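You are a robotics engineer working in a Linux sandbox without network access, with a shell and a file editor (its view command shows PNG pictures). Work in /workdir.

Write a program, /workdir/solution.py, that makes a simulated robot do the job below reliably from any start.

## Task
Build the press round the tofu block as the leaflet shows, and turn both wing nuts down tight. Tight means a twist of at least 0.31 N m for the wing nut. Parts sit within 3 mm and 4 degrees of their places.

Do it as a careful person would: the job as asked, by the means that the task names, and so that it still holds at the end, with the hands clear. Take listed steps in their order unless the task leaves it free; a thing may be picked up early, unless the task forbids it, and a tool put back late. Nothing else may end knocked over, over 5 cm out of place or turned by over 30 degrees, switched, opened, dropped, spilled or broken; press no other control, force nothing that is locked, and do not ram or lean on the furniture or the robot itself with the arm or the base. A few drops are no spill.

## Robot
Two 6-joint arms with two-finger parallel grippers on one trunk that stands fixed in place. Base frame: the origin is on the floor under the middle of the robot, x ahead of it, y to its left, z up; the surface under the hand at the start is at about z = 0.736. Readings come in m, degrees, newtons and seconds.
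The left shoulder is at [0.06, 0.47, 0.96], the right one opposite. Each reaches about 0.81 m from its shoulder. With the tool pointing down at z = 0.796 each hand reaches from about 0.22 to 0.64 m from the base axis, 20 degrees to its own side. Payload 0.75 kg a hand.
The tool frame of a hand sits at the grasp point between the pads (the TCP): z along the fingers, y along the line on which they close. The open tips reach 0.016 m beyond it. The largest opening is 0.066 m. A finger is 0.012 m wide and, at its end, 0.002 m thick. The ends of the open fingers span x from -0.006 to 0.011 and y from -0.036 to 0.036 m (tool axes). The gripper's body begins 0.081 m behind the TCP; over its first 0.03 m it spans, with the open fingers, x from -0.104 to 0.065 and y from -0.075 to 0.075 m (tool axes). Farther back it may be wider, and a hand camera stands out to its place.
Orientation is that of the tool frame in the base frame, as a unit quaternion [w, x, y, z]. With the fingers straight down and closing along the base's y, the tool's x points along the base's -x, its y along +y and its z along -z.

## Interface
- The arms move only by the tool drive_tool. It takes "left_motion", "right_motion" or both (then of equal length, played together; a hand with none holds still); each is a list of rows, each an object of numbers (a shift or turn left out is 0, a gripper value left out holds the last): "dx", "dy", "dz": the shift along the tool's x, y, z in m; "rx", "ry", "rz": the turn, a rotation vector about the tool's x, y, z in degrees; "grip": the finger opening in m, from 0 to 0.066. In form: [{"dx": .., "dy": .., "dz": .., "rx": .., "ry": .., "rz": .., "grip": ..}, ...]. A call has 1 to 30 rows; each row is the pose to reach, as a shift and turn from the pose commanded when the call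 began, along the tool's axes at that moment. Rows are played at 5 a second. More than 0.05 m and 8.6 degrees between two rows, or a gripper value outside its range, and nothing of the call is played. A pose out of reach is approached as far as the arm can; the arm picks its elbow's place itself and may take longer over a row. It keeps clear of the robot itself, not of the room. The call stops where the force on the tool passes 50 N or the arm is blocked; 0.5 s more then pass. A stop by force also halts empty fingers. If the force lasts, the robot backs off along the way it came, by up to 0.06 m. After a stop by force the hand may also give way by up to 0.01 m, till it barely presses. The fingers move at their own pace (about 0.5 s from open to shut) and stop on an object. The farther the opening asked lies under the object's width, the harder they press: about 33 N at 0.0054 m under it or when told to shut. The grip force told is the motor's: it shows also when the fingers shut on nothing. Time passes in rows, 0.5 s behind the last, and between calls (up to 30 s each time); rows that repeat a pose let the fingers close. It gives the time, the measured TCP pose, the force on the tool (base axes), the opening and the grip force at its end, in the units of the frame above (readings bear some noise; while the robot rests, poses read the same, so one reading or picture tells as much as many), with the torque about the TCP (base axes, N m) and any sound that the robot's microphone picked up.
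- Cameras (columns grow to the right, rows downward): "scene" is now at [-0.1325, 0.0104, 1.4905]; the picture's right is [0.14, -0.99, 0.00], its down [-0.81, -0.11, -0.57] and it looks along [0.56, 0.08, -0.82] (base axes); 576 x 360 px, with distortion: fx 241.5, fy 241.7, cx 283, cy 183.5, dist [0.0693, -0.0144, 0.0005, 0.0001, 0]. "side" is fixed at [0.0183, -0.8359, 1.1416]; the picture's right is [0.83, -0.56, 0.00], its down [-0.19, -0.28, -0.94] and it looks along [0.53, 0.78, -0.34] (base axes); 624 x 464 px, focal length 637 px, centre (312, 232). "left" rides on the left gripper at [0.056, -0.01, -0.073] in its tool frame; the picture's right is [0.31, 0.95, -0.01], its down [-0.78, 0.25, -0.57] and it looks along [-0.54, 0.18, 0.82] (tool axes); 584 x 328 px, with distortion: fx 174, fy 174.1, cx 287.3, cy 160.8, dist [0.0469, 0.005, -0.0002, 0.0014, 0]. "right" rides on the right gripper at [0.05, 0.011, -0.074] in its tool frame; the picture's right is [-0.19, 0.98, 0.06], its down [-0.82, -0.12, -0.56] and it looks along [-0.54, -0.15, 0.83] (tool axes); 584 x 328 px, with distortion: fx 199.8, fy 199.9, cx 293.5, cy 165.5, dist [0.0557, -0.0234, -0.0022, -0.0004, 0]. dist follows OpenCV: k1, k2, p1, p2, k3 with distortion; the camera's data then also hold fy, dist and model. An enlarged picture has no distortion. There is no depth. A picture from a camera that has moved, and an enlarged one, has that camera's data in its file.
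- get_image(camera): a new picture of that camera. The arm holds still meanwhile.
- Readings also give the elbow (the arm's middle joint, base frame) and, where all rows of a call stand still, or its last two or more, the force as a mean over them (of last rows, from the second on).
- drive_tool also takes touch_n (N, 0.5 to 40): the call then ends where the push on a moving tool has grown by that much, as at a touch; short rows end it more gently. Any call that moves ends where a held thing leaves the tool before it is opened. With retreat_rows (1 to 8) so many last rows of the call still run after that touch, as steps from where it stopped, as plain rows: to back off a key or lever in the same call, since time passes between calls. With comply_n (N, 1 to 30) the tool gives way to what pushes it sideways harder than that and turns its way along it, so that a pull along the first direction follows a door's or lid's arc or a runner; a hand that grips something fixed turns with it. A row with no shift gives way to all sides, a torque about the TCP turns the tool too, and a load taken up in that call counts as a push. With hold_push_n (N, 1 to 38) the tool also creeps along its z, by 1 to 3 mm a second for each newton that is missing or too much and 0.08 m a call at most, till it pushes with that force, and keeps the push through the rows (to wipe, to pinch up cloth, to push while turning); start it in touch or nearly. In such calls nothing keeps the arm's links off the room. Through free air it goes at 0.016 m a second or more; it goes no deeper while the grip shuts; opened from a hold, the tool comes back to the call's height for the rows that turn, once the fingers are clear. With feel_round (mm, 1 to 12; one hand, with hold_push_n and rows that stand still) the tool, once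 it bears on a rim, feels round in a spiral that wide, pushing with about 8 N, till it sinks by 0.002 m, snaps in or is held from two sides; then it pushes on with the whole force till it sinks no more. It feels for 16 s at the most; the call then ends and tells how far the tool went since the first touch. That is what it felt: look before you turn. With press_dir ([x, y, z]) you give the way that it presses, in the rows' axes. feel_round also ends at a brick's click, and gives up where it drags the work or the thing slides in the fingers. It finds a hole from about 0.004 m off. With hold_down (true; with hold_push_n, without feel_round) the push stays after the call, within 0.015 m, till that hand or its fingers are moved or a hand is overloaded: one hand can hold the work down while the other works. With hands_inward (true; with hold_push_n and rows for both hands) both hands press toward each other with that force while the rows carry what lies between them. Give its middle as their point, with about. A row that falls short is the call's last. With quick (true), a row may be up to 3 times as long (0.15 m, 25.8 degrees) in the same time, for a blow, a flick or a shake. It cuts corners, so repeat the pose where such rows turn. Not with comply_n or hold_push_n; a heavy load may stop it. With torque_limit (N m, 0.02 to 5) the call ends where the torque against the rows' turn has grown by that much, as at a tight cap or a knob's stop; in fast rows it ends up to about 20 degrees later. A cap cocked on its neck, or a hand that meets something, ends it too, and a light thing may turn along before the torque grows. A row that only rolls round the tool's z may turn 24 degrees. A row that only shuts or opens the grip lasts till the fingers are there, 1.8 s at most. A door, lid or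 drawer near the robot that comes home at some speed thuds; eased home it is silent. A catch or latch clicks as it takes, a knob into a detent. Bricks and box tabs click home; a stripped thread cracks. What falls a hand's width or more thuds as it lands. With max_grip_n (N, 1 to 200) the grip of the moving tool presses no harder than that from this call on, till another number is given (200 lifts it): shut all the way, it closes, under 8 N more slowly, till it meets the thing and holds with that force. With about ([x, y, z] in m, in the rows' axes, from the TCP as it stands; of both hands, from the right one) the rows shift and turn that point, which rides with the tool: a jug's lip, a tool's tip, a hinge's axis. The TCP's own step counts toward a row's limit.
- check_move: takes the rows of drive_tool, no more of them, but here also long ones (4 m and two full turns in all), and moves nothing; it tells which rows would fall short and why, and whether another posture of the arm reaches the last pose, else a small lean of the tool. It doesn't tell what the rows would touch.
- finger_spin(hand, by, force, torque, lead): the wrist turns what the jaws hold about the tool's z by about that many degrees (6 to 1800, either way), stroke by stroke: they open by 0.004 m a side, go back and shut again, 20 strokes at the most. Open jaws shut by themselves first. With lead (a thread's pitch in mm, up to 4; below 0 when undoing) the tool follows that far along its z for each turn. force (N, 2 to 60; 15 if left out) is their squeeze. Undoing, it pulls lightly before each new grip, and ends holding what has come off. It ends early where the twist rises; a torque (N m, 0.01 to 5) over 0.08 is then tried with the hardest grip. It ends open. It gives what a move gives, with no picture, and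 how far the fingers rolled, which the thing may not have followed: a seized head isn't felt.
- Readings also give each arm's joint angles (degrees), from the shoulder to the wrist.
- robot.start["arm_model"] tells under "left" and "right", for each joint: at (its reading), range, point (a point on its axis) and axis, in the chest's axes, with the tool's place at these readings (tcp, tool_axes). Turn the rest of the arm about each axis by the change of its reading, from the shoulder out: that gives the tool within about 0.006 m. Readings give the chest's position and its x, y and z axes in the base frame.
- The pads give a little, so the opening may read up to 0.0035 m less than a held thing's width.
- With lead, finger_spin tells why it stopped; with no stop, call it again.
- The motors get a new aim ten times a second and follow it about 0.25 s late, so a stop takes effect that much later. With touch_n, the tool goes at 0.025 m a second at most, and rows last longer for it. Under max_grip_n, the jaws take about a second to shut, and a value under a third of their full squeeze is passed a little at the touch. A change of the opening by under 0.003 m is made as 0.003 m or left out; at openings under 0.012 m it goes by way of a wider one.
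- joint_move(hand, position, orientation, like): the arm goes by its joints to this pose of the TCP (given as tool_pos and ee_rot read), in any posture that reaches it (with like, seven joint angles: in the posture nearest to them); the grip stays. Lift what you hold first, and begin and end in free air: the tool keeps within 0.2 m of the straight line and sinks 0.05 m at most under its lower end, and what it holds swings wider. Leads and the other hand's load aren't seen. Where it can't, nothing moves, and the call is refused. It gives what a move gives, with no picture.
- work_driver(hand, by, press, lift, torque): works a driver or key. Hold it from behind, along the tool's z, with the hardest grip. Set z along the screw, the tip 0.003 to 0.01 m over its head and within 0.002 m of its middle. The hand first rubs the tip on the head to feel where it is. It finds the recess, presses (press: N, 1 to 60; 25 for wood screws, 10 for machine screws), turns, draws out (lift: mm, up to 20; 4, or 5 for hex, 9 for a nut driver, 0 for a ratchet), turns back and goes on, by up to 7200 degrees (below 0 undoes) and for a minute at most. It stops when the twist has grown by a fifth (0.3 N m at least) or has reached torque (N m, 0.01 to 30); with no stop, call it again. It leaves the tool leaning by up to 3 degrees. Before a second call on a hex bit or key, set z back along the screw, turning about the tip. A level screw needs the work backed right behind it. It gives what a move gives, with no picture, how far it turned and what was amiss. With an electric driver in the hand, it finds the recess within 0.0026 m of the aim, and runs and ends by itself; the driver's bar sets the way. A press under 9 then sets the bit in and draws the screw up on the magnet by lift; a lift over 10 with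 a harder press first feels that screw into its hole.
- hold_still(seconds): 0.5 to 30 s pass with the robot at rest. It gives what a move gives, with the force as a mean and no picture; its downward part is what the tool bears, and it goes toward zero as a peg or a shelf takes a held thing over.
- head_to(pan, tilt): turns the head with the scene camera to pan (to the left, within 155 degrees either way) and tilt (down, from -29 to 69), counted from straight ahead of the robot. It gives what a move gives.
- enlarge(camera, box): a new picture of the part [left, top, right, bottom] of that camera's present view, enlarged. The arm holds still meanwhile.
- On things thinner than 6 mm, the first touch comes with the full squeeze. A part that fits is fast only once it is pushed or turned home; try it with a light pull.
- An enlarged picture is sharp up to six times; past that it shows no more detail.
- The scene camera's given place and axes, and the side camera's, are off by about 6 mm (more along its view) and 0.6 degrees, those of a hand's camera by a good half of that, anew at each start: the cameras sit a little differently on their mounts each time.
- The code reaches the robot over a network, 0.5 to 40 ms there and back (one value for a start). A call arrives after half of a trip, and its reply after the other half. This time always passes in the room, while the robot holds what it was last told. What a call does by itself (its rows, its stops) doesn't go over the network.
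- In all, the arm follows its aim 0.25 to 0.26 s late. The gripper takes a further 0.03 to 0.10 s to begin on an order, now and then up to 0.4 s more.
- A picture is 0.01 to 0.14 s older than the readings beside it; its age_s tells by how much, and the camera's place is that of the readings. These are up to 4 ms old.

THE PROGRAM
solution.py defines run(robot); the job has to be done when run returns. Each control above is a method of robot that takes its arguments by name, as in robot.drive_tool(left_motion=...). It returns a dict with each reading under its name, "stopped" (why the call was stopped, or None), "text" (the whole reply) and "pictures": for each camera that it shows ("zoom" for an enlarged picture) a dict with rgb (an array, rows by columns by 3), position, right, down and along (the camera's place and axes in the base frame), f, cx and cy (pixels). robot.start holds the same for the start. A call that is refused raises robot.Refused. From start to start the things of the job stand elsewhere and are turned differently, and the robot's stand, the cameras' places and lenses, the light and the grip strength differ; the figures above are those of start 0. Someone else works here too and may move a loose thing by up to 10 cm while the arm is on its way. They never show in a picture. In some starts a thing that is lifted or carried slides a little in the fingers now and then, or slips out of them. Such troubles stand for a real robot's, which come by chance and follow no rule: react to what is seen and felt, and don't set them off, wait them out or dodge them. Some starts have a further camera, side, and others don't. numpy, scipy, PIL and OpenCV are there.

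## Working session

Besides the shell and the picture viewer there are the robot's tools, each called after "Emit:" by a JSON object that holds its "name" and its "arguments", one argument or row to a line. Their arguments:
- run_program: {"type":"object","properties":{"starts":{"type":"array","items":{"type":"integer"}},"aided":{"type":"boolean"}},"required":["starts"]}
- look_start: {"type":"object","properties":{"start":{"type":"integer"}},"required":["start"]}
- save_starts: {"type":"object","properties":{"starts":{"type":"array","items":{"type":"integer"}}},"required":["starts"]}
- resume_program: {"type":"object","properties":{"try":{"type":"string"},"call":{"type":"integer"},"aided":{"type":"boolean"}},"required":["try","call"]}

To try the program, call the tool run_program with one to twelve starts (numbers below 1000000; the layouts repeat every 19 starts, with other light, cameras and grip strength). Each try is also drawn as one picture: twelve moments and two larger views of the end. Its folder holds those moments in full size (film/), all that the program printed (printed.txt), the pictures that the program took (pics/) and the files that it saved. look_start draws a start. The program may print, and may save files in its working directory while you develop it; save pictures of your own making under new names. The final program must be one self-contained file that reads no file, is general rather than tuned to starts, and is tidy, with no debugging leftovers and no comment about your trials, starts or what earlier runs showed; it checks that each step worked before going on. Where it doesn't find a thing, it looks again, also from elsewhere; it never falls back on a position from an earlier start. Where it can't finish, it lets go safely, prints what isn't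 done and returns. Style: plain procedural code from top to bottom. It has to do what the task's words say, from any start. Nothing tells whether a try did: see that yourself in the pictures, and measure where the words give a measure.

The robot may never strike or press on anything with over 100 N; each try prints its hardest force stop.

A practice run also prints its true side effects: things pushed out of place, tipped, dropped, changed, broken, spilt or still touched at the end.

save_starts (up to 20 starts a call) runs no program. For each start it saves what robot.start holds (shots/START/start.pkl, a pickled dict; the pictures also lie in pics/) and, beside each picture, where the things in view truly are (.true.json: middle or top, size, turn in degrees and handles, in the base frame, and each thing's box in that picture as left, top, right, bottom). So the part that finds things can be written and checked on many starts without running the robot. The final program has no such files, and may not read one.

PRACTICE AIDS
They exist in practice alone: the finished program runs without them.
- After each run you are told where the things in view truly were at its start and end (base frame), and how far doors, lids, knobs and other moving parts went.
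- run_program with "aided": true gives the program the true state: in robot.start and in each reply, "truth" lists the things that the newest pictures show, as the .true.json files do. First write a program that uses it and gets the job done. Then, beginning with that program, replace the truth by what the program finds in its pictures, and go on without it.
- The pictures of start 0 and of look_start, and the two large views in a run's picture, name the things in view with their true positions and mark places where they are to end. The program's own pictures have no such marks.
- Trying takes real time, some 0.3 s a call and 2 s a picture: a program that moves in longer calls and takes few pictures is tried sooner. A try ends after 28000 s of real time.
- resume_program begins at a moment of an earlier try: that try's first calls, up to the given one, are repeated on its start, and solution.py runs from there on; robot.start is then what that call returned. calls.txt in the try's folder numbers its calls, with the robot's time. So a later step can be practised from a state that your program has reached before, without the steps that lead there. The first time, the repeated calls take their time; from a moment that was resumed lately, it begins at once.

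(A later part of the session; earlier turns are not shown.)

View /workdir/runs/061_start271/film.png

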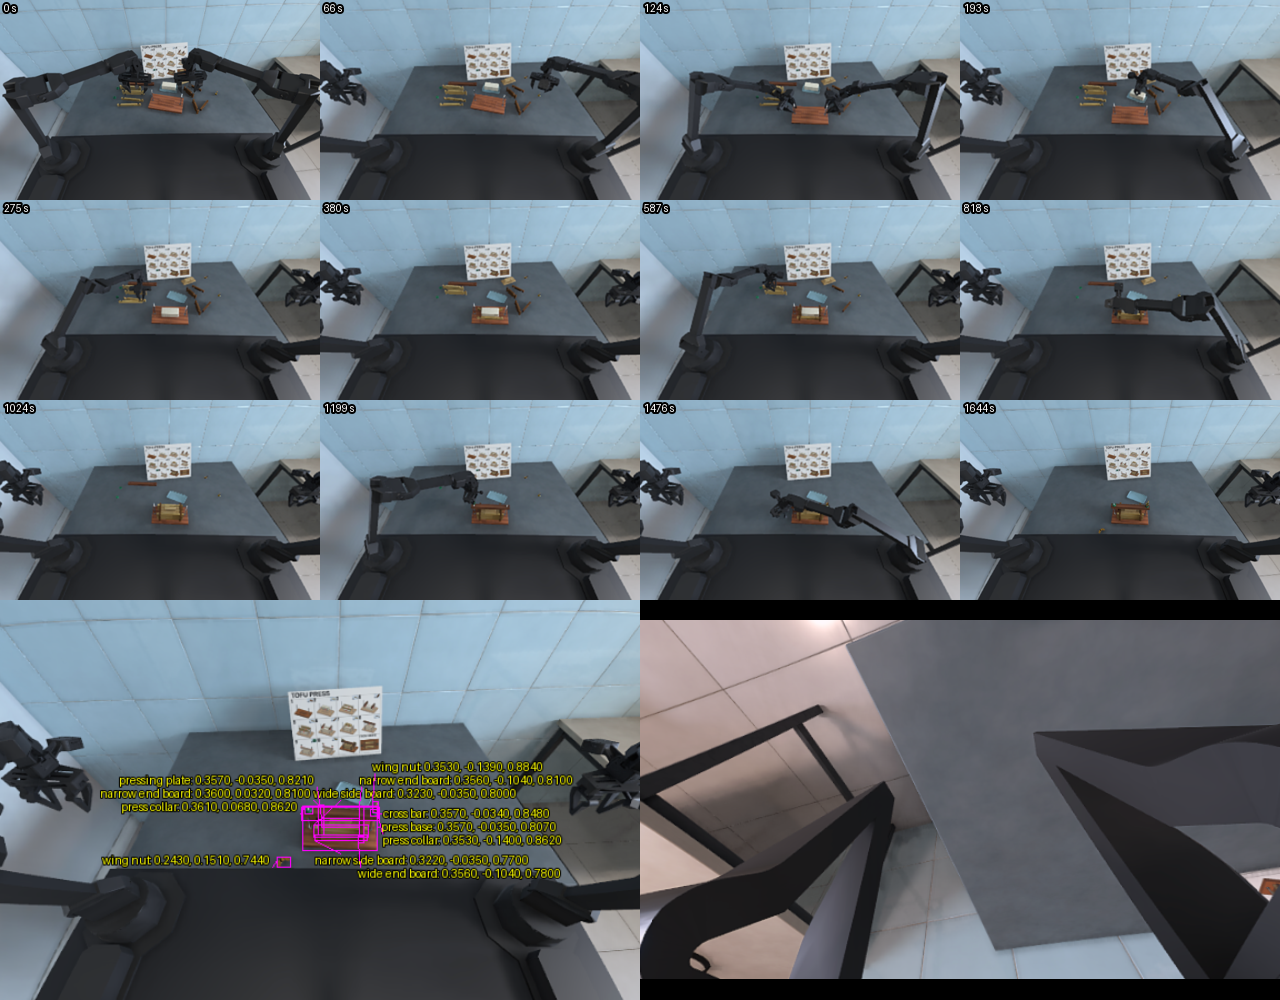

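```bash
cd /workdir && cmp solution.py final_c.txt && echo same && wc solution.py && python lint.py solution.py; awk 'length>120' solution.py | wc -l; ls; ls -d */ | head -50
```

```text
same
  2854  18150 142172 solution.py
0
ba.py
build.py
cr.py
d1.py
dev.py
devlog.py
dv.py
ed.py
f.py
final.py
final_a.txt
final_b.txt
final_c.txt
fz.py
hs.py
ins.py
jd.py
jl.py
jr.py
lint.py
lr.py
m.py
mc.py
mont.py
mt.py
n.py
nh.py
nl.sh
nq.py
o.sh
p.py
pc.py
pd.py
pe.py
pics
pl.py
pu.py
runs
s.py
s2.py
s3.py
shots
sim.py
sk.py
solution.py
src
start0
t1.py
t10.py
t11.py
t12.py
t13.py
t14.py
t15.py
t16.py
t17.py
t2.py
t3.py
t4.py
t5.py
t6.py
t7.py
t8.py
t9.py
th.py
tr.py
tt.py
tz.py
which.py
x1.py
x2.py
x3.py
x4.py
x5.py
x6.py
zs.py
pics/
runs/
shots/
src/
start0/
```

```bash
cd /workdir && export PYTHONPATH=$PYTHONPATH:/workdir; cat pu.py m.py
```

```text
# pu.py run a b : pictures of an unaided run between calls a and b
import sys,glob,os
run='runs/'+sys.argv[1]; a,b=map(int,sys.argv[2:4])
ns=[int(l.split()[0]) for l in open(run+'/calls.txt') if 'enlarge' in l or 'get_image' in l]
fs=sorted((f for f in glob.glob(run+'/pics/*.png') if '/000_' not in f[len(run):]),key=lambda f:int(os.path.basename(f).split('_')[0]))
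print(*[f[len(run)+1:] for n,f in zip(ns,fs) if a<=n<=b])
# m.py run cols scale names...
import sys,glob,cv2,numpy as np
run=glob.glob('/workdir/runs/%03d_*'%int(sys.argv[1]) if sys.argv[1].isdigit() else '/workdir/runs/'+sys.argv[1])[0]; cols=int(sys.argv[2]); W=int(sys.argv[3])
fs=[f for n in sys.argv[4:] for f in sorted(glob.glob(run+'/'+n))]; ims=[cv2.imread(f) for f in fs]
ims=[cv2.resize(i,(W,W*i.shape[0]//i.shape[1]),interpolation=cv2.INTER_AREA if i.shape[1]>W else cv2.INTER_CUBIC) for i in ims]; h=max(i.shape[0] for i in ims)
M=np.zeros((h*((len(ims)+cols-1)//cols),W*cols,3),np.uint8)
for k,i in enumerate(ims):
    cv2.putText(i,fs[k].split('/')[-1][:-4],(3,12),0,.4,(0,255,255)); M[(k//cols)*h:(k//cols)*h+i.shape[0],(k%cols)*W:(k%cols+1)*W]=i
cv2.imwrite('/tmp/m.png',M)
```

```bash
cd /workdir && export PYTHONPATH=$PYTHONPATH:/workdir && cat runs/061_start271/printed.txt | head -30; sed -n 840,905p runs/061_start271/calls.txt | cut -c1-170; F=$(python pu.py 061_start271 850 900); echo $F; python m.py 061_start271 3 440 $F; ls -la /tmp/m.png
```

```text
Trouble: the nut is not where it was.
Trouble: no nut is found where a hand can take it.
Trouble: no nut is found where a hand can take it.
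Trouble: no nut is found where a hand can take it.
Trouble: no nut is found where a hand can take it.
Trouble: no nut is found where a hand can take it.
Trouble: no nut is found where a hand can take it.
Not done: nut, dish, tightening, the nut is 7 mm off its place, the dish is not back in its place.
840 1422.1 s get_image
841 1422.2 s enlarge
842 1422.2 s enlarge
843 1424.2 s drive_tool
844 1425.7 s drive_tool
845 1425.7 s get_image
846 1425.8 s enlarge
847 1425.8 s enlarge
848 1428.6 s drive_tool
849 1433.7 s drive_tool
850 1433.7 s enlarge
851 1434.0 s enlarge
852 1442.9 s drive_tool
853 1442.9 s get_image
854 1443.0 s enlarge
855 1443.0 s enlarge
856 1445.2 s drive_tool
857 1446.3 s drive_tool
858 1448.6 s drive_tool
859 1450.1 s drive_tool
860 1451.9 s drive_tool
861 1453.4 s drive_tool
862 1455.7 s drive_tool
863 1455.7 s get_image
864 1455.7 s enlarge
865 1455.8 s enlarge
866 1464.5 s drive_tool
867 1469.2 s drive_tool
868 1469.2 s get_image
869 1469.3 s enlarge
870 1469.3 s enlarge
871 1472.7 s drive_tool
872 1474.2 s drive_tool
873 1476.0 s drive_tool
874 1477.1 s drive_tool
875 1480.6 s drive_tool
876 1482.7 s drive_tool
877 1484.5 s drive_tool
878 1486.2 s drive_tool
879 1486.9 s drive_tool
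880 1488.5 s drive_tool
881 1491.0 s drive_tool
882 1497.6 s drive_tool
883 1500.3 s drive_tool
884 1500.3 s enlarge
885 1500.4 s enlarge
886 1500.4 s enlarge
887 1500.8 s enlarge
888 1500.8 s enlarge
889 1500.9 s enlarge
890 1504.7 s enlarge
891 1510.0 s drive_tool
892 1510.0 s get_image
893 1510.1 s enlarge
894 1513.3 s drive_tool
895 1513.3 s get_image
896 1513.4 s enlarge
897 1520.0 s drive_tool
898 1521.3 s drive_tool
899 1521.3 s get_image
900 1521.5 s enlarge
901 1534.3 s drive_tool
902 1556.7 s enlarge
903 1556.7 s enlarge
904 1556.8 s enlarge
905 1557.1 s enlarge
pics/905_zoom.png pics/906_zoom.png pics/908_right.png pics/909_zoom.png pics/910_zoom.png pics/918_right.png pics/919_zoom.png pics/920_zoom.png pics/923_right.png pics/924_zoom.png pics/925_zoom.png pics/940_zoom.png pics/941_zoom.png pics/942_zoom.png pics/943_zoom.png pics/944_zoom.png pics/945_zoom.png pics/946_zoom.png pics/948_left.png pics/949_zoom.png pics/951_left.png pics/952_zoom.png pics/955_left.png pics/956_zoom.png
-rw-r--r-- 1 agent agent 3297699 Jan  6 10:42 /tmp/m.png
```

```bash
cd /workdir && wc -l src/*.py && cat src/h_plan.py
```

```text
   104 src/a_geometry.py
   239 src/b_shapes.py
   305 src/c_vision.py
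   138 src/d_search.py
   100 src/e_kinematics.py
   213 src/f_motion.py
   442 src/g_look.py
   402 src/h_plan.py
   197 src/i_steps.py
    62 src/j_base.py
   305 src/k_build.py
   263 src/l_nuts.py
   121 src/n_run.py
  2891 total
# ---------------------------------------------------------------- choosing grips and ways

# Ways to pinch a part, in mm: turns of the closing line, width, places along and across that line, heights of the
# fingertips, top of the faces.
PINCHES = {"tofu": [([0], 50, [0], (0, 10, 20, 32, 44), (12, 15, 22), 38)],
           "dish": [([90], 3, [70.5], (0, 12, 24), (6, 7.5), 12), ([0], 3, [37.5], (0, 28, 56), (6, 7.5), 12)],
           "narrow side": [([0], 12, [0], (0, 20, 40, 52), (7, 11), 20), ([90], 11.25, [79.4], (0,), (12.5, 14), 20)],
           "wide end": [([0], 12, [0], (0, 10, 20, 47), (26, 32), 40)],
           "wide side": [([0], 12, [0], (0, 20, 40, 52), (25, 30, 32), 40)],
           "narrow end": [([0], 12, [0], (0, 10, 20, 47), (7, 11), 20)],
           "plate": [([0], 24, [0], (0, 14, 27), (17, 22, 25), 33)],
           "bar": [([0], 28, [0], (0, 20, 45, 80, 108), (5, 9, 12), 18)],
           "collar": [(range(0, 180, 15), 21, [0], (0,), (4, 6), 10)],
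           "nut": [([-20, 0, 20], 16, [0], (0,), (4, 6), 10), ([90], WING_SPAN, [0], (0,), (9,), 20),
                   ([0], WING, [0], (15, 17), (11,), 19)]}
# Ways to pinch a part that has fallen over, from any side: closing line, width, and x, y and z of the middle.
FALLEN_PINCHES = {"tofu": [(Y, 50, (0,), 0, (20,)), (Z, 40, (0,), 10, (20,))],
                  "narrow side": [(X, 11.25, (79.4,), 0, (15, 16.5)), (Y, 12, (0, 40), 0, (4, 10)),
                                  (Z, 20, (0, 40), 0, (10,))],
                  "wide end": [(X, 11.25, (47.4,), 0, (3.5, 5, 35, 36.5)), (Y, 12, (0, 20), 0, (10, 30)),
                               (Z, 40, (0, 20), 0, (20,))],
                  "wide side": [(X, 11.25, (79.4,), 0, (3.5, 5, 35, 36.5)), (Y, 12, (0, 40), 0, (10, 30)),
                                (Z, 40, (0, 40), 0, (20,))],
                  "narrow end": [(Y, 12, (20,), 0, (10,)), (Z, 20, (18,), 0, (10,))],
                  "plate": [(Y, 55, (0, 20), 0, (6,)), (Y, 24, (0, 20), 0, (23,)), (Z, 12, (0, 20), 19, (6,))],
                  "bar": [(Y, 28, (0, 45), 0, (9,)), (Z, 18, (0, 45), 5, (9,))],
                  "collar": [(X, 21, (0,), 0, (5,)), (Z, 10, (0,), 0, (5,))],
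                  "nut": [(X, WING_SPAN, (0,), 0, (11.5, 14))]}
# By how many degrees a part may lean when it is let go, and still come to stand.
RIGHTING = {"tofu": 46, "narrow side": 12, "wide end": 7, "wide side": 7, "narrow end": 12, "plate": 55, "bar": 50,
            "collar": 50, "nut": 38}
TILTS, LEANS = (0, 12, 24, 34, 42, 48), (0, 7, 15, 22, 29, 36, 42)
SAFE_OFFSET = {"tofu": 12, "plate": 25}
FINGERTIP = np.r_[2.7, 0, TIP] * MM


def both_signs(values):
    return sorted({sign * value for value in values for sign in (-1, 1)})


def combinations(*choices):
    return np.array(list(itertools.product(*choices)), float).T


def pinch_poses(tips, spin, tilt, lean, flip):
    """Tool poses with the fingertips at these points, tilted about the closing line and leaning across it."""
    poses = np.tile(np.eye(4), (len(spin), 1, 1))
    poses[:, :3, :3] = (Rotation.from_euler("ZYX", np.c_[spin, 180 + tilt, lean] * DEG)
                        * Rotation.from_rotvec(np.outer(flip * DEG, Z))).as_matrix()
    poses[:, :3, 3] = tips
    return poses @ shift(-FINGERTIP)


def fallen(part):
    return part["pose"][2, 2] < 0.9


def slant_costs(tools, most=52):
    slant = np.arccos(np.clip(-tools[..., 2, 2], -1, 1)) / DEG
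    return np.where(slant < most, 0.3 * (slant / 45) ** 2 + 2 * ramp(slant, 40, 52) ** 2, np.inf)


def upright_grips(part, spins, width, sides, places, heights, top):
    """Grips from above on a standing part. A board that is pinched askew settles square."""
    kind, size, safe = part["kind"], part["shape"]["size"], SAFE_OFFSET.get(part["kind"], 45)
    side, place, tilt, lean, spin, height, flip = combinations(
        *(both_signs(values) for values in (sides, places, TILTS, LEANS if len(places) > 1 else (0,))),
        spins, heights, (0, 180))
    tips = Rotation.from_rotvec(np.outer(spin * DEG, Z)).apply(np.c_[place, side, height]) * size
    depth = top - height - width / 2 * abs(np.tan(lean * DEG)) * np.cos(tilt * DEG) + 5 * abs(np.sin(tilt * DEG))
    cost = (0.6 * (tilt / 45) ** 2 + (lean / 10) ** 2 + np.minimum((place / safe) ** 2, 1.5)
            + 0.05 * (height - heights[0]) + np.where(depth > 1, 6 * ramp(depth, 6, 1) ** 2, np.inf))
    balanced = (abs(place) < 1.2 * safe) & (kind != "dish") & ((lean == 0) | (kind != "tofu"))
    coaxial = shift(X * FINGERTIP * (width == WING_SPAN))
    return dict(pose=pinch_poses(tips, spin, tilt, lean, flip) @ coaxial,
                settled=pinch_poses(tips, spin, tilt, lean * (width not in (BOARD, WING)), flip) @ coaxial,
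                placing=(tilt == 0) & (width == WING_SPAN) if kind == "nut" else balanced & (abs(lean) < 10),
                balanced=balanced, width=np.full(len(cost), width * size), depth=depth * size, cost=cost)


def fallen_grips(part, line, width, places, aside, heights):
    size = part["shape"]["size"]
    *middle, tilt, lean, beyond, flip = combinations(
        both_signs(places), both_signs([aside]), heights, range(0, 360, 5), [0] if line[0] else both_signs(LEANS[::2]),
        (0, 2, 4), (0, 180))
    poses = turn(np.cross(Y, line) * 90 * DEG) @ pinch_poses(0, 0 * tilt, tilt, lean, flip)
    poses[:, :3, 3] += (np.transpose(middle) + poses[:, :3, 2] * (beyond - width * abs(lean) / 120)[:, None]) * size
    cost = slant_costs(part["pose"] @ poses) + 0.1 * (4 - beyond) + abs(middle[0]) / 150 + (lean / 12) ** 2
    return dict(pose=poses, settled=poses, placing=cost < 0, balanced=lean == 0, width=np.full(len(cost), width * size),
                depth=np.full(len(cost), 0.01), cost=cost)


def failure_costs(cell, part, poses):
    """What it costs that the hand has failed before at these poses in the part's frame."""
    return sum(0.6 * (abs(poses - pose).max((1, 2)) < 0.05) for kind, pose in cell["failed grips"]
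               if kind == part["kind"])


def grips_on(cell, part):
    """Poses of the tool in the part's frame, with their widths and costs."""
    pinches, maker = (FALLEN_PINCHES, fallen_grips) if fallen(part) else (PINCHES, upright_grips)
    families = [maker(part, *pinch) for pinch in pinches[part["kind"]]]
    grips = {name: np.concatenate([family[name] for family in families]) for name in families[0]}
    return ranked(grips, failure_costs(cell, part, grips["pose"]))


def subset(grips, which):
    return {name: values[which] for name, values in grips.items()}


def ranked(grips, extra):
    """The grips with that much more cost, the cheapest first and without those that can't be."""
    costs = grips["cost"] + extra
    return subset(dict(grips, cost=costs), np.argsort(costs)[:np.isfinite(costs).sum()])


def obstacles(cell, *but):
    """What a hand has to keep clear of. Guards keep it well off the tofu's top and out from under the bar."""
    guards = [dict(shape=cell["shapes"][part["kind"] + " guard"], pose=part["pose"])
              for part in cell["built"] if part["kind"] in ("tofu", "bar") and not among(part, but)]
    return [body for body in cell["parts"] + cell["fixtures"] if not among(body, but)] + guards


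def reach_costs(arm, poses):
    joints = joints_for(arm, poses)
    costs = (ramp(joints[..., 2], 55 * DEG, 26 * DEG) ** 2 + ramp(joints[..., 4], 35 * DEG, 14 * DEG) ** 2
             + ramp(abs(joints[..., 5]), 150 * DEG, 168 * DEG) + 0.5 * ramp(joints[..., 1], 66 * DEG, 69 * DEG))
    return np.where(within_limits(joints), costs, np.inf)


def room_costs(arm, poses, openings, bodies, wanted):
    """What it costs that the hand has less than the wanted room; room under the fingertips counts threefold."""
    rooms = np.zeros(len(poses))
    for opening in np.unique(openings):
        own = poses[openings == opening]
        shape = gripper_shape(min(opening, OPEN), arm["mount"][:3, 3])
        room = gaps(shape, own, bodies, wanted)
        tight = (room > 0) & (room < wanted)
        room[tight] = np.minimum(3 * room[tight], gaps(shape, shift(Z * 4 * MM) @ own[tight], bodies, wanted))
        rooms[openings == opening] = np.minimum(room, 3 * (lowest(shape, own) - TABLE))
    return np.where(rooms > 0, 4 * ramp(rooms, wanted, 0) ** 2, np.inf)


def hand_costs(arm, poses, openings, bodies, wanted, hover=HOVER):
    """How hard it is for the arm to come down to these poses with the wanted room round its hand; inf if it can't."""
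    costs = np.maximum(reach_costs(arm, poses), reach_costs(arm, shift(Z * hover) @ poses))
    reached = np.isfinite(costs)
    costs[reached] += room_costs(arm, poses[reached], np.broadcast_to(openings, costs.shape)[reached], bodies, wanted)
    return costs


def openings_for(widths):
    return np.clip(widths + np.c_[[26, 16, 8]] * MM, 0.013, OPEN)


def pick_obstacles(cell, part):
    return obstacles(cell, part) if part["kind"] == "dish" else obstacles(cell)


def pick_options(cell, arm, part, grips):
    """The grips by which the arm can take the part, each with its opening, the best first."""
    poses, openings = part["pose"] @ grips["pose"], openings_for(grips["width"])
    costs = np.array([hand_costs(arm, poses, opening, pick_obstacles(cell, part), 7 * MM) for opening in openings])
    return ranked(dict(grips, opening=np.choose(costs.argmin(0), openings)), costs.min(0))


def place_costs(cell, arm, part, aims, tools, widths):
    """For each aim (a pose for the part, and how far above it must hover) and grip, how hard it is to get there."""
    return np.array([hand_costs(arm, aim["pose"] @ tools, widths + 4 * MM, obstacles(cell, part), 5 * MM, aim["hover"])
                     for aim in aims])


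def placing_grips(cell, arm, part, aims, grips):
    """The grips by which the arm can put the part in, the best first. It may swing a little between the fingers."""
    grips = subset(grips, grips["placing"])
    tools, firsts, same = np.unique(grips["settled"], axis=0, return_index=True, return_inverse=True)
    costs = [place_costs(cell, arm, part, aims, tools @ turn(Y * swing * DEG, FINGERTIP), grips["width"][firsts]).min(0)
             for swing in (0, -3, 3)]
    return ranked(grips, (costs[0] + np.isinf(costs[1:]).sum(0))[same.ravel()])


def rest_options(arm, part, tools, widths, slant=52):
    """Ways to leave the part on the table, and what each costs with each grip. Under 10, it comes to stand.

    A narrow end that lies flat can only be stood up by way of its end; what is upside down is first tipped over.
    """
    kind, shares = part["kind"], np.linspace(0, 1, 5)
    rests = [(0, RIGHTING[kind] * share + over, 1.5 * share ** 2)
             for share in shares for over in {0, -180 * (kind in REVERSIBLE)}]
    rests += [(90, 0, 10)] * (kind == "narrow end") + [(0, 90, 20), (0, 125, 30), (0, 140, 30)]
    pitch, roll, cost = np.r_[rests, np.multiply(rests, [-1, -1, 1])].T
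    poses = lying_poses(part["shape"], np.c_[np.zeros((len(cost), 4)), pitch, roll] * DEG)
    costs = [slant_costs(pose @ tools, slant) + room_costs(arm, pose @ tools, widths + 0.01, [], 7 * MM)
             for pose in poses]
    return poses, cost[:, None] + costs


def righting_grips(arm, part, grips):
    """The grips that bring a fallen part nearest to standing, the best first."""
    grips = subset(grips, grips["balanced"])
    costs = rest_options(arm, part, grips["pose"], grips["width"])[1].min(0)
    costs -= (costs + room_costs(arm, part["pose"] @ grips["pose"], grips["width"] + 0.01, [part], MM)).min(initial=99)
    return ranked(grips, np.where(costs < 6, costs.clip(0), np.inf))


def free_motions(cell, group, keep_clear=()):
    """Motions over the table that would leave these parts at a free spot."""
    origin = group[0]["pose"][:3, 3]
    places = np.mgrid[0.28:0.66:0.025, -0.55:0.56:0.025, 0:1].reshape(3, -1).T + Z * origin[2]
    turns = [turn(Z * yaw * DEG, origin) for yaw in range(-90, 91, 15)]
    places = places[np.linalg.norm(places - origin, axis=1) < (0.75 if group[0]["kind"] == "nut" else 0.3)]
    motions = np.array([shift(place - origin) @ yaw for place in places for yaw in turns])
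    for part in group:
        spots = motions @ part["pose"]
        far = (spots[:, 0, :3] @ part["shape"]["corners"].T).max(1) + spots[:, 0, 3]
        room = gaps(part["shape"], spots, obstacles(cell, *group) + list(keep_clear))
        motions = motions[(far < 0.68) & (room > 0.02)]
    return motions


def slide_track(origin, motions):
    """The motions on the way to these, for a slide in which the origin goes straight."""
    start = shift(origin)
    return np.array([[twist(whole * share, origin) for share in np.linspace(0, 1, 9)[1:]]
                     for whole in (difference(start, motion @ start) for motion in motions)]).reshape(-1, 8, 4, 4)


def staging_plan(cell, group, motions, onward):
    """The best way to give the parts one of these motions by the last of them; onward is what each motion costs."""
    best, part = dict(cost=np.inf), group[-1]
    origin, others = group[0]["pose"][:3, 3], obstacles(cell, *group)
    shifts = (motions @ np.r_[origin, 1])[:, :3] - origin
    costs = onward + 3 * np.linalg.norm(shifts, axis=1) + 0.5 * (1 - motions[:, 0, 0])
    good = np.argsort(costs)[:min(np.isfinite(costs).sum(), 600)]
    tracks, costs = slide_track(origin, motions[good]) @ part["pose"], costs[good]
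    room = gaps(part["shape"], tracks.reshape(-1, 4, 4), others).reshape(-1, 8)
    slides = room.min(1, initial=1) > min(8 * MM, gaps(part["shape"], [part["pose"]], others)[0])
    for arm in cell["arms"] if len(good) else []:
        options = pick_options(cell, arm, part, grips_on(cell, part))
        reaching = (subset(options, number) for number, tool in enumerate(options["settled"])
                    if np.isfinite(costs + reach_costs(arm, shift(Z * HOVER) @ tracks[:, -1] @ tool)).any())
        for grip in itertools.islice(reaching, 80):
            tools = tracks @ [between(grip["pose"], grip["settled"], share) for share in np.linspace(0, 1, 9)[1:]]
            totals = grip["cost"] + costs + np.where(slides, 0, 0.7 if grip["balanced"] else np.inf)
            few = np.argsort(totals + reach_costs(arm, tools[:, -1]))[:8]
            if totals[few].min() < best["cost"]:
                on_way = hand_costs(arm, tools[few].reshape(-1, 4, 4), grip["opening"], others, 7 * MM).reshape(-1, 8)
                sliding_too = slides[few] & (on_way.max(1) < on_way[:, -1] + 1 + grip["cost"])
                totals = grip["cost"] + costs[few] + np.where(
                    sliding_too, on_way.max(1), on_way[:, -1] + (0.7 if grip["balanced"] else np.inf))
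                if totals.min() < best["cost"]:
                    best = dict(cost=totals.min(), arm=arm, part=part, grip=grip, group=group,
                                slide=sliding_too[totals.argmin()], tools=tools[few[totals.argmin()]],
                                spot=tracks[few[totals.argmin()], -1])
    return best


def with_dish(cell, part):
    """The part, and its dish if it lies on one."""
    return [part] + [dish for dish in parts_of(cell, "dish")
                     if part["kind"] == "tofu" and length(centre_of(dish) - centre_of(part)) < 0.04]


def retake_costs(arm, part, grips, motions, others):
    """For each motion of the part, how hard it would be afterwards to take it by the best of these grips."""
    result = np.full(len(motions), np.inf)
    for number in range(min(len(grips["cost"]), 12)):
        tool, openings = part["pose"] @ grips["pose"][number], openings_for(grips["width"][number])[:, 0]
        cost = grips["cost"][number] + room_costs(arm, np.array([tool] * 3), openings, [part], 7 * MM).min()
        open_yet = result > cost + reach_costs(arm, motions @ tool) + 0.3
        result[open_yet] = np.minimum(result[open_yet],
                                      cost + hand_costs(arm, motions[open_yet] @ tool, openings[0], others, 0.015))
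    return result


def plan_transfer(cell, part, aims):
    """How to take the part: to one of its aims or to stand it up, or first to a spot where it can be gripped better."""
    group, grips = with_dish(cell, part), grips_on(cell, part)
    placings = [(arm, righting_grips(arm, part, grips) if fallen(part) else placing_grips(cell, arm, part, aims, grips))
                for arm in cell["arms"]]
    plans = [dict(cost=np.inf)]
    for arm, placing in placings:
        options = pick_options(cell, arm, part, placing)
        plans += [dict(cost=cost, arm=arm, part=part, grip=subset(options, 0)) for cost in options["cost"][:1]]
    detour = 2 if part["kind"] == "tofu" else 1.2
    if cheapest(plans)["cost"] > detour:
        motions = free_motions(cell, group)
        onward = [retake_costs(arm, part, placing, motions, obstacles(cell, *group)) for arm, placing in placings]
        plans.append(staging_plan(cell, group, motions, detour + np.min(onward, 0)))
        plans += [tow_plan(cell, group)] if len(group) > 1 else []
        if cheapest(plans)["cost"] > 8:
            above = motions @ shift(part["pose"][:3, 3] + Z * HOVER) @ turn(Y * np.pi)
            onward = np.min([reach_costs(arm, above) for arm in cell["arms"]], 0)
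            onward[np.linalg.norm((above - part["pose"])[:, :2, 3], axis=1) < 0.05] = np.inf
            plans.append(staging_plan(cell, group, motions, 8 + onward))
            plans += [drag_plan(cell, part)] if part["kind"] != "tofu" else []
    return cheapest(plans)


def touch_poses(arm, spot, beyond):
    """Tool poses, reaching out from the shoulder, in which the shut fingers lie on that spot and so many mm beyond."""
    bearing = np.arctan2(*(spot - arm["shoulder"])[1::-1]) / DEG
    spin, tilt, flip = combinations(bearing + np.r_[-25, 0, 25], (10, 18, 25, 32, 39, 45, 52, 58), (0, 180))
    poses = pinch_poses(spot, spin, -tilt, 0 * tilt, flip) @ shift(Z * beyond * MM)
    poses[:, :3, 3] += poses[:, :3, 0] * np.where(poses[:, 2:3, 0] > 0, 5 + 0.37 * beyond, -5 - 0.2 * beyond) * MM
    return poses


def drag_plan(cell, part):
    """How to draw a part nearer without tipping it, with the shut fingers laid over a far edge of its top."""
    plans, others, shape = [], obstacles(cell, part), part["shape"]
    normals = unit(shape["face1"] + shape["face2"]) @ part["pose"][:3, :3].T
    edges = carry_points(part["pose"], shape["core"]) + shape["radius"][:, None] * normals
    feet = edges[edges[:, 2] < edges[:, 2].min() + MM]
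    for arm in cell["arms"]:
        inward = unit((arm["shoulder"] - centre_of(part)) * [1, 1, 0])
        steadiness = ((feet @ inward).max() - edges @ inward) / (edges[:, 2] - feet[0, 2] + 2 * MM)
        merits = normals @ (Z - inward) * (shape["trust"] == 1) * ramp(steadiness, 0.3, 1.1)
        spots = edges[merits >= 0.93 * merits.max()]
        for spot, aside in itertools.product(spots[len(spots) // 28::len(spots) // 14 + 1], (-30, 0, 30)):
            tools = touch_poses(arm, spot, 9)
            motion = shift(carry_points(turn(Z * aside * DEG), 0.06 * inward))
            costs = (hand_costs(arm, shift(Z * 6 * MM) @ tools, 0.0, others + [part], 4 * MM, 0.01)
                     + hand_costs(arm, motion @ tools, 0.0, others, 7 * MM, 0.015)) / 2
            costs += 9 + 3 * tools[:, 2, 2] + 0.3 * tools[:, 2, 0] + abs(aside) / 40
            costs += 4 * ramp(gaps(shape, [motion @ part["pose"]], others), 0.015, 0)
            plans.append(dict(cost=costs.min(), arm=arm, part=part, group=[part], tool=tools[costs.argmin()],
                              drag=motion))
    return cheapest(plans)


def tow_plan(cell, group):
    """How to draw the dish nearer with the shut fingers set inside its rim, where there is no room to pinch it.

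    They lean so far that their tips come first. Drawn off its middle, the dish swings round like a trailer.
    """
    plans, others, (tofu, dish) = [], obstacles(cell, *group), group
    *tips, tilt, lean, flip, radial = combinations(range(-63, 64, 18), both_signs((30, 33)), [6], both_signs(TILTS),
                                                   LEANS[3:], (0, 180), (0, 1))
    levers = np.transpose(tips) * dish["shape"]["size"]
    touches = pinch_poses(levers, 0 * tilt, tilt, lean * np.sign(tips[1]), flip)
    ways = unit(levers * np.c_[radial, 0 * radial + 1, 0 * radial])
    swings = 0.06 * np.cross(levers, ways)[:, 2] / ((levers ** 2).sum(1) + 0.045 ** 2)
    motions = np.array([shift(0.07 * way) @ turn(Z * swing, lever) for way, swing, lever in zip(ways, swings, levers)])
    tools, motions = dish["pose"] @ touches, dish["pose"] @ motions @ inverse(dish["pose"])
    common = 5.5 + (lean + abs(tilt)) / 40 + (abs(tips[1]) - 30) / 6 + failure_costs(cell, dish, touches)
    common += 4 * ramp(gaps(dish["shape"], motions @ dish["pose"], others), 0.015, 0)
    for arm in cell["arms"]:
        costs = common + np.mean([hand_costs(arm, poses, 0.0, others, 7 * MM) for poses in (tools, motions @ tools)], 0)
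        costs += 3 * ramp(gaps(gripper_shape(0.0, arm["mount"][:3, 3]), tools, [tofu]), 6 * MM, -3 * MM)
        costs -= 3 * ways @ dish["pose"][:3, :3].T @ unit((arm["shoulder"] - centre_of(dish)) * [1, 1, 0])
        best = costs.argmin()
        plans.append(dict(cost=costs[best], arm=arm, part=dish, group=group, tool=tools[best], drag=motions[best]))
    return cheapest(plans)


def cheapest(plans):
    return min(plans, key=lambda plan: plan["cost"], default=dict(cost=np.inf))


def raised(arm, joints, level):
    """The joints with the tool lifted to that height over the table, drawn in where the reach needs it."""
    pose = shift(Z * max(0, TABLE + level - true_pose(arm, joints)[2, 3])) @ arm_frames(arm, joints)[-1]
    wrist = carry_points(pose, -HAND * Z) - arm["shoulder"]
    excess = max(0, length(wrist[:2]) - np.sqrt(0.601 ** 2 - wrist[2] ** 2))
    return np.clip(solve_joints(arm, shift(-unit(wrist * [1, 1, 0]) * excess) @ pose), LOWEST, HIGHEST)


def clear_path(cell, arm, goal):
    """The lowest way to these joints on which the hand and its load keep clear of everything."""
    hand = gripper_shape(max(arm["opening"], arm["grip"]), arm["mount"][:3, 3])
    loads = [(hand, np.eye(4))] + ([(arm["held"]["shape"], arm["hold"])] if arm["held"] else [])
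    bodies = obstacles(cell, arm["held"])
    for level in np.arange(0.03, 0.31, 0.03):
        path = [raised(arm, arm["joints"], level), raised(arm, goal, level), goal]
        poses = np.array([true_pose(arm, joints) for joints in np.linspace(path[0], path[1], 30)])
        if all(min(gaps(shape, poses @ hold, bodies).min(), lowest(shape, poses @ hold).min() - TABLE) > 0.014
               for shape, hold in loads):
            break
    return path


def travel(cell, arm, goal):
    follow(cell, [(arm, clear_path(cell, arm, goal))], 0.02 if arm["held"] else 0.03)
    forget_error(arm, LOCAL)


def parked_joints(arm):
    return solve_joints(arm, shift((0.26, 0.62 * np.sign(arm["shoulder"][1]), TABLE + 0.28)) @ turn(Y * np.pi))


def park(cell, *but):
    """Takes the arms out of the head's view and out of each other's way. If one is barred, the other goes first."""
    for arm in cell["arms"]:
        if not among(arm, but) and length(arm["joints"] - parked_joints(arm)) > 10 * DEG:
            try:
                travel(cell, arm, parked_joints(arm))
            except Failed:
                park(cell, *but, arm)
                travel(cell, arm, parked_joints(arm))
```

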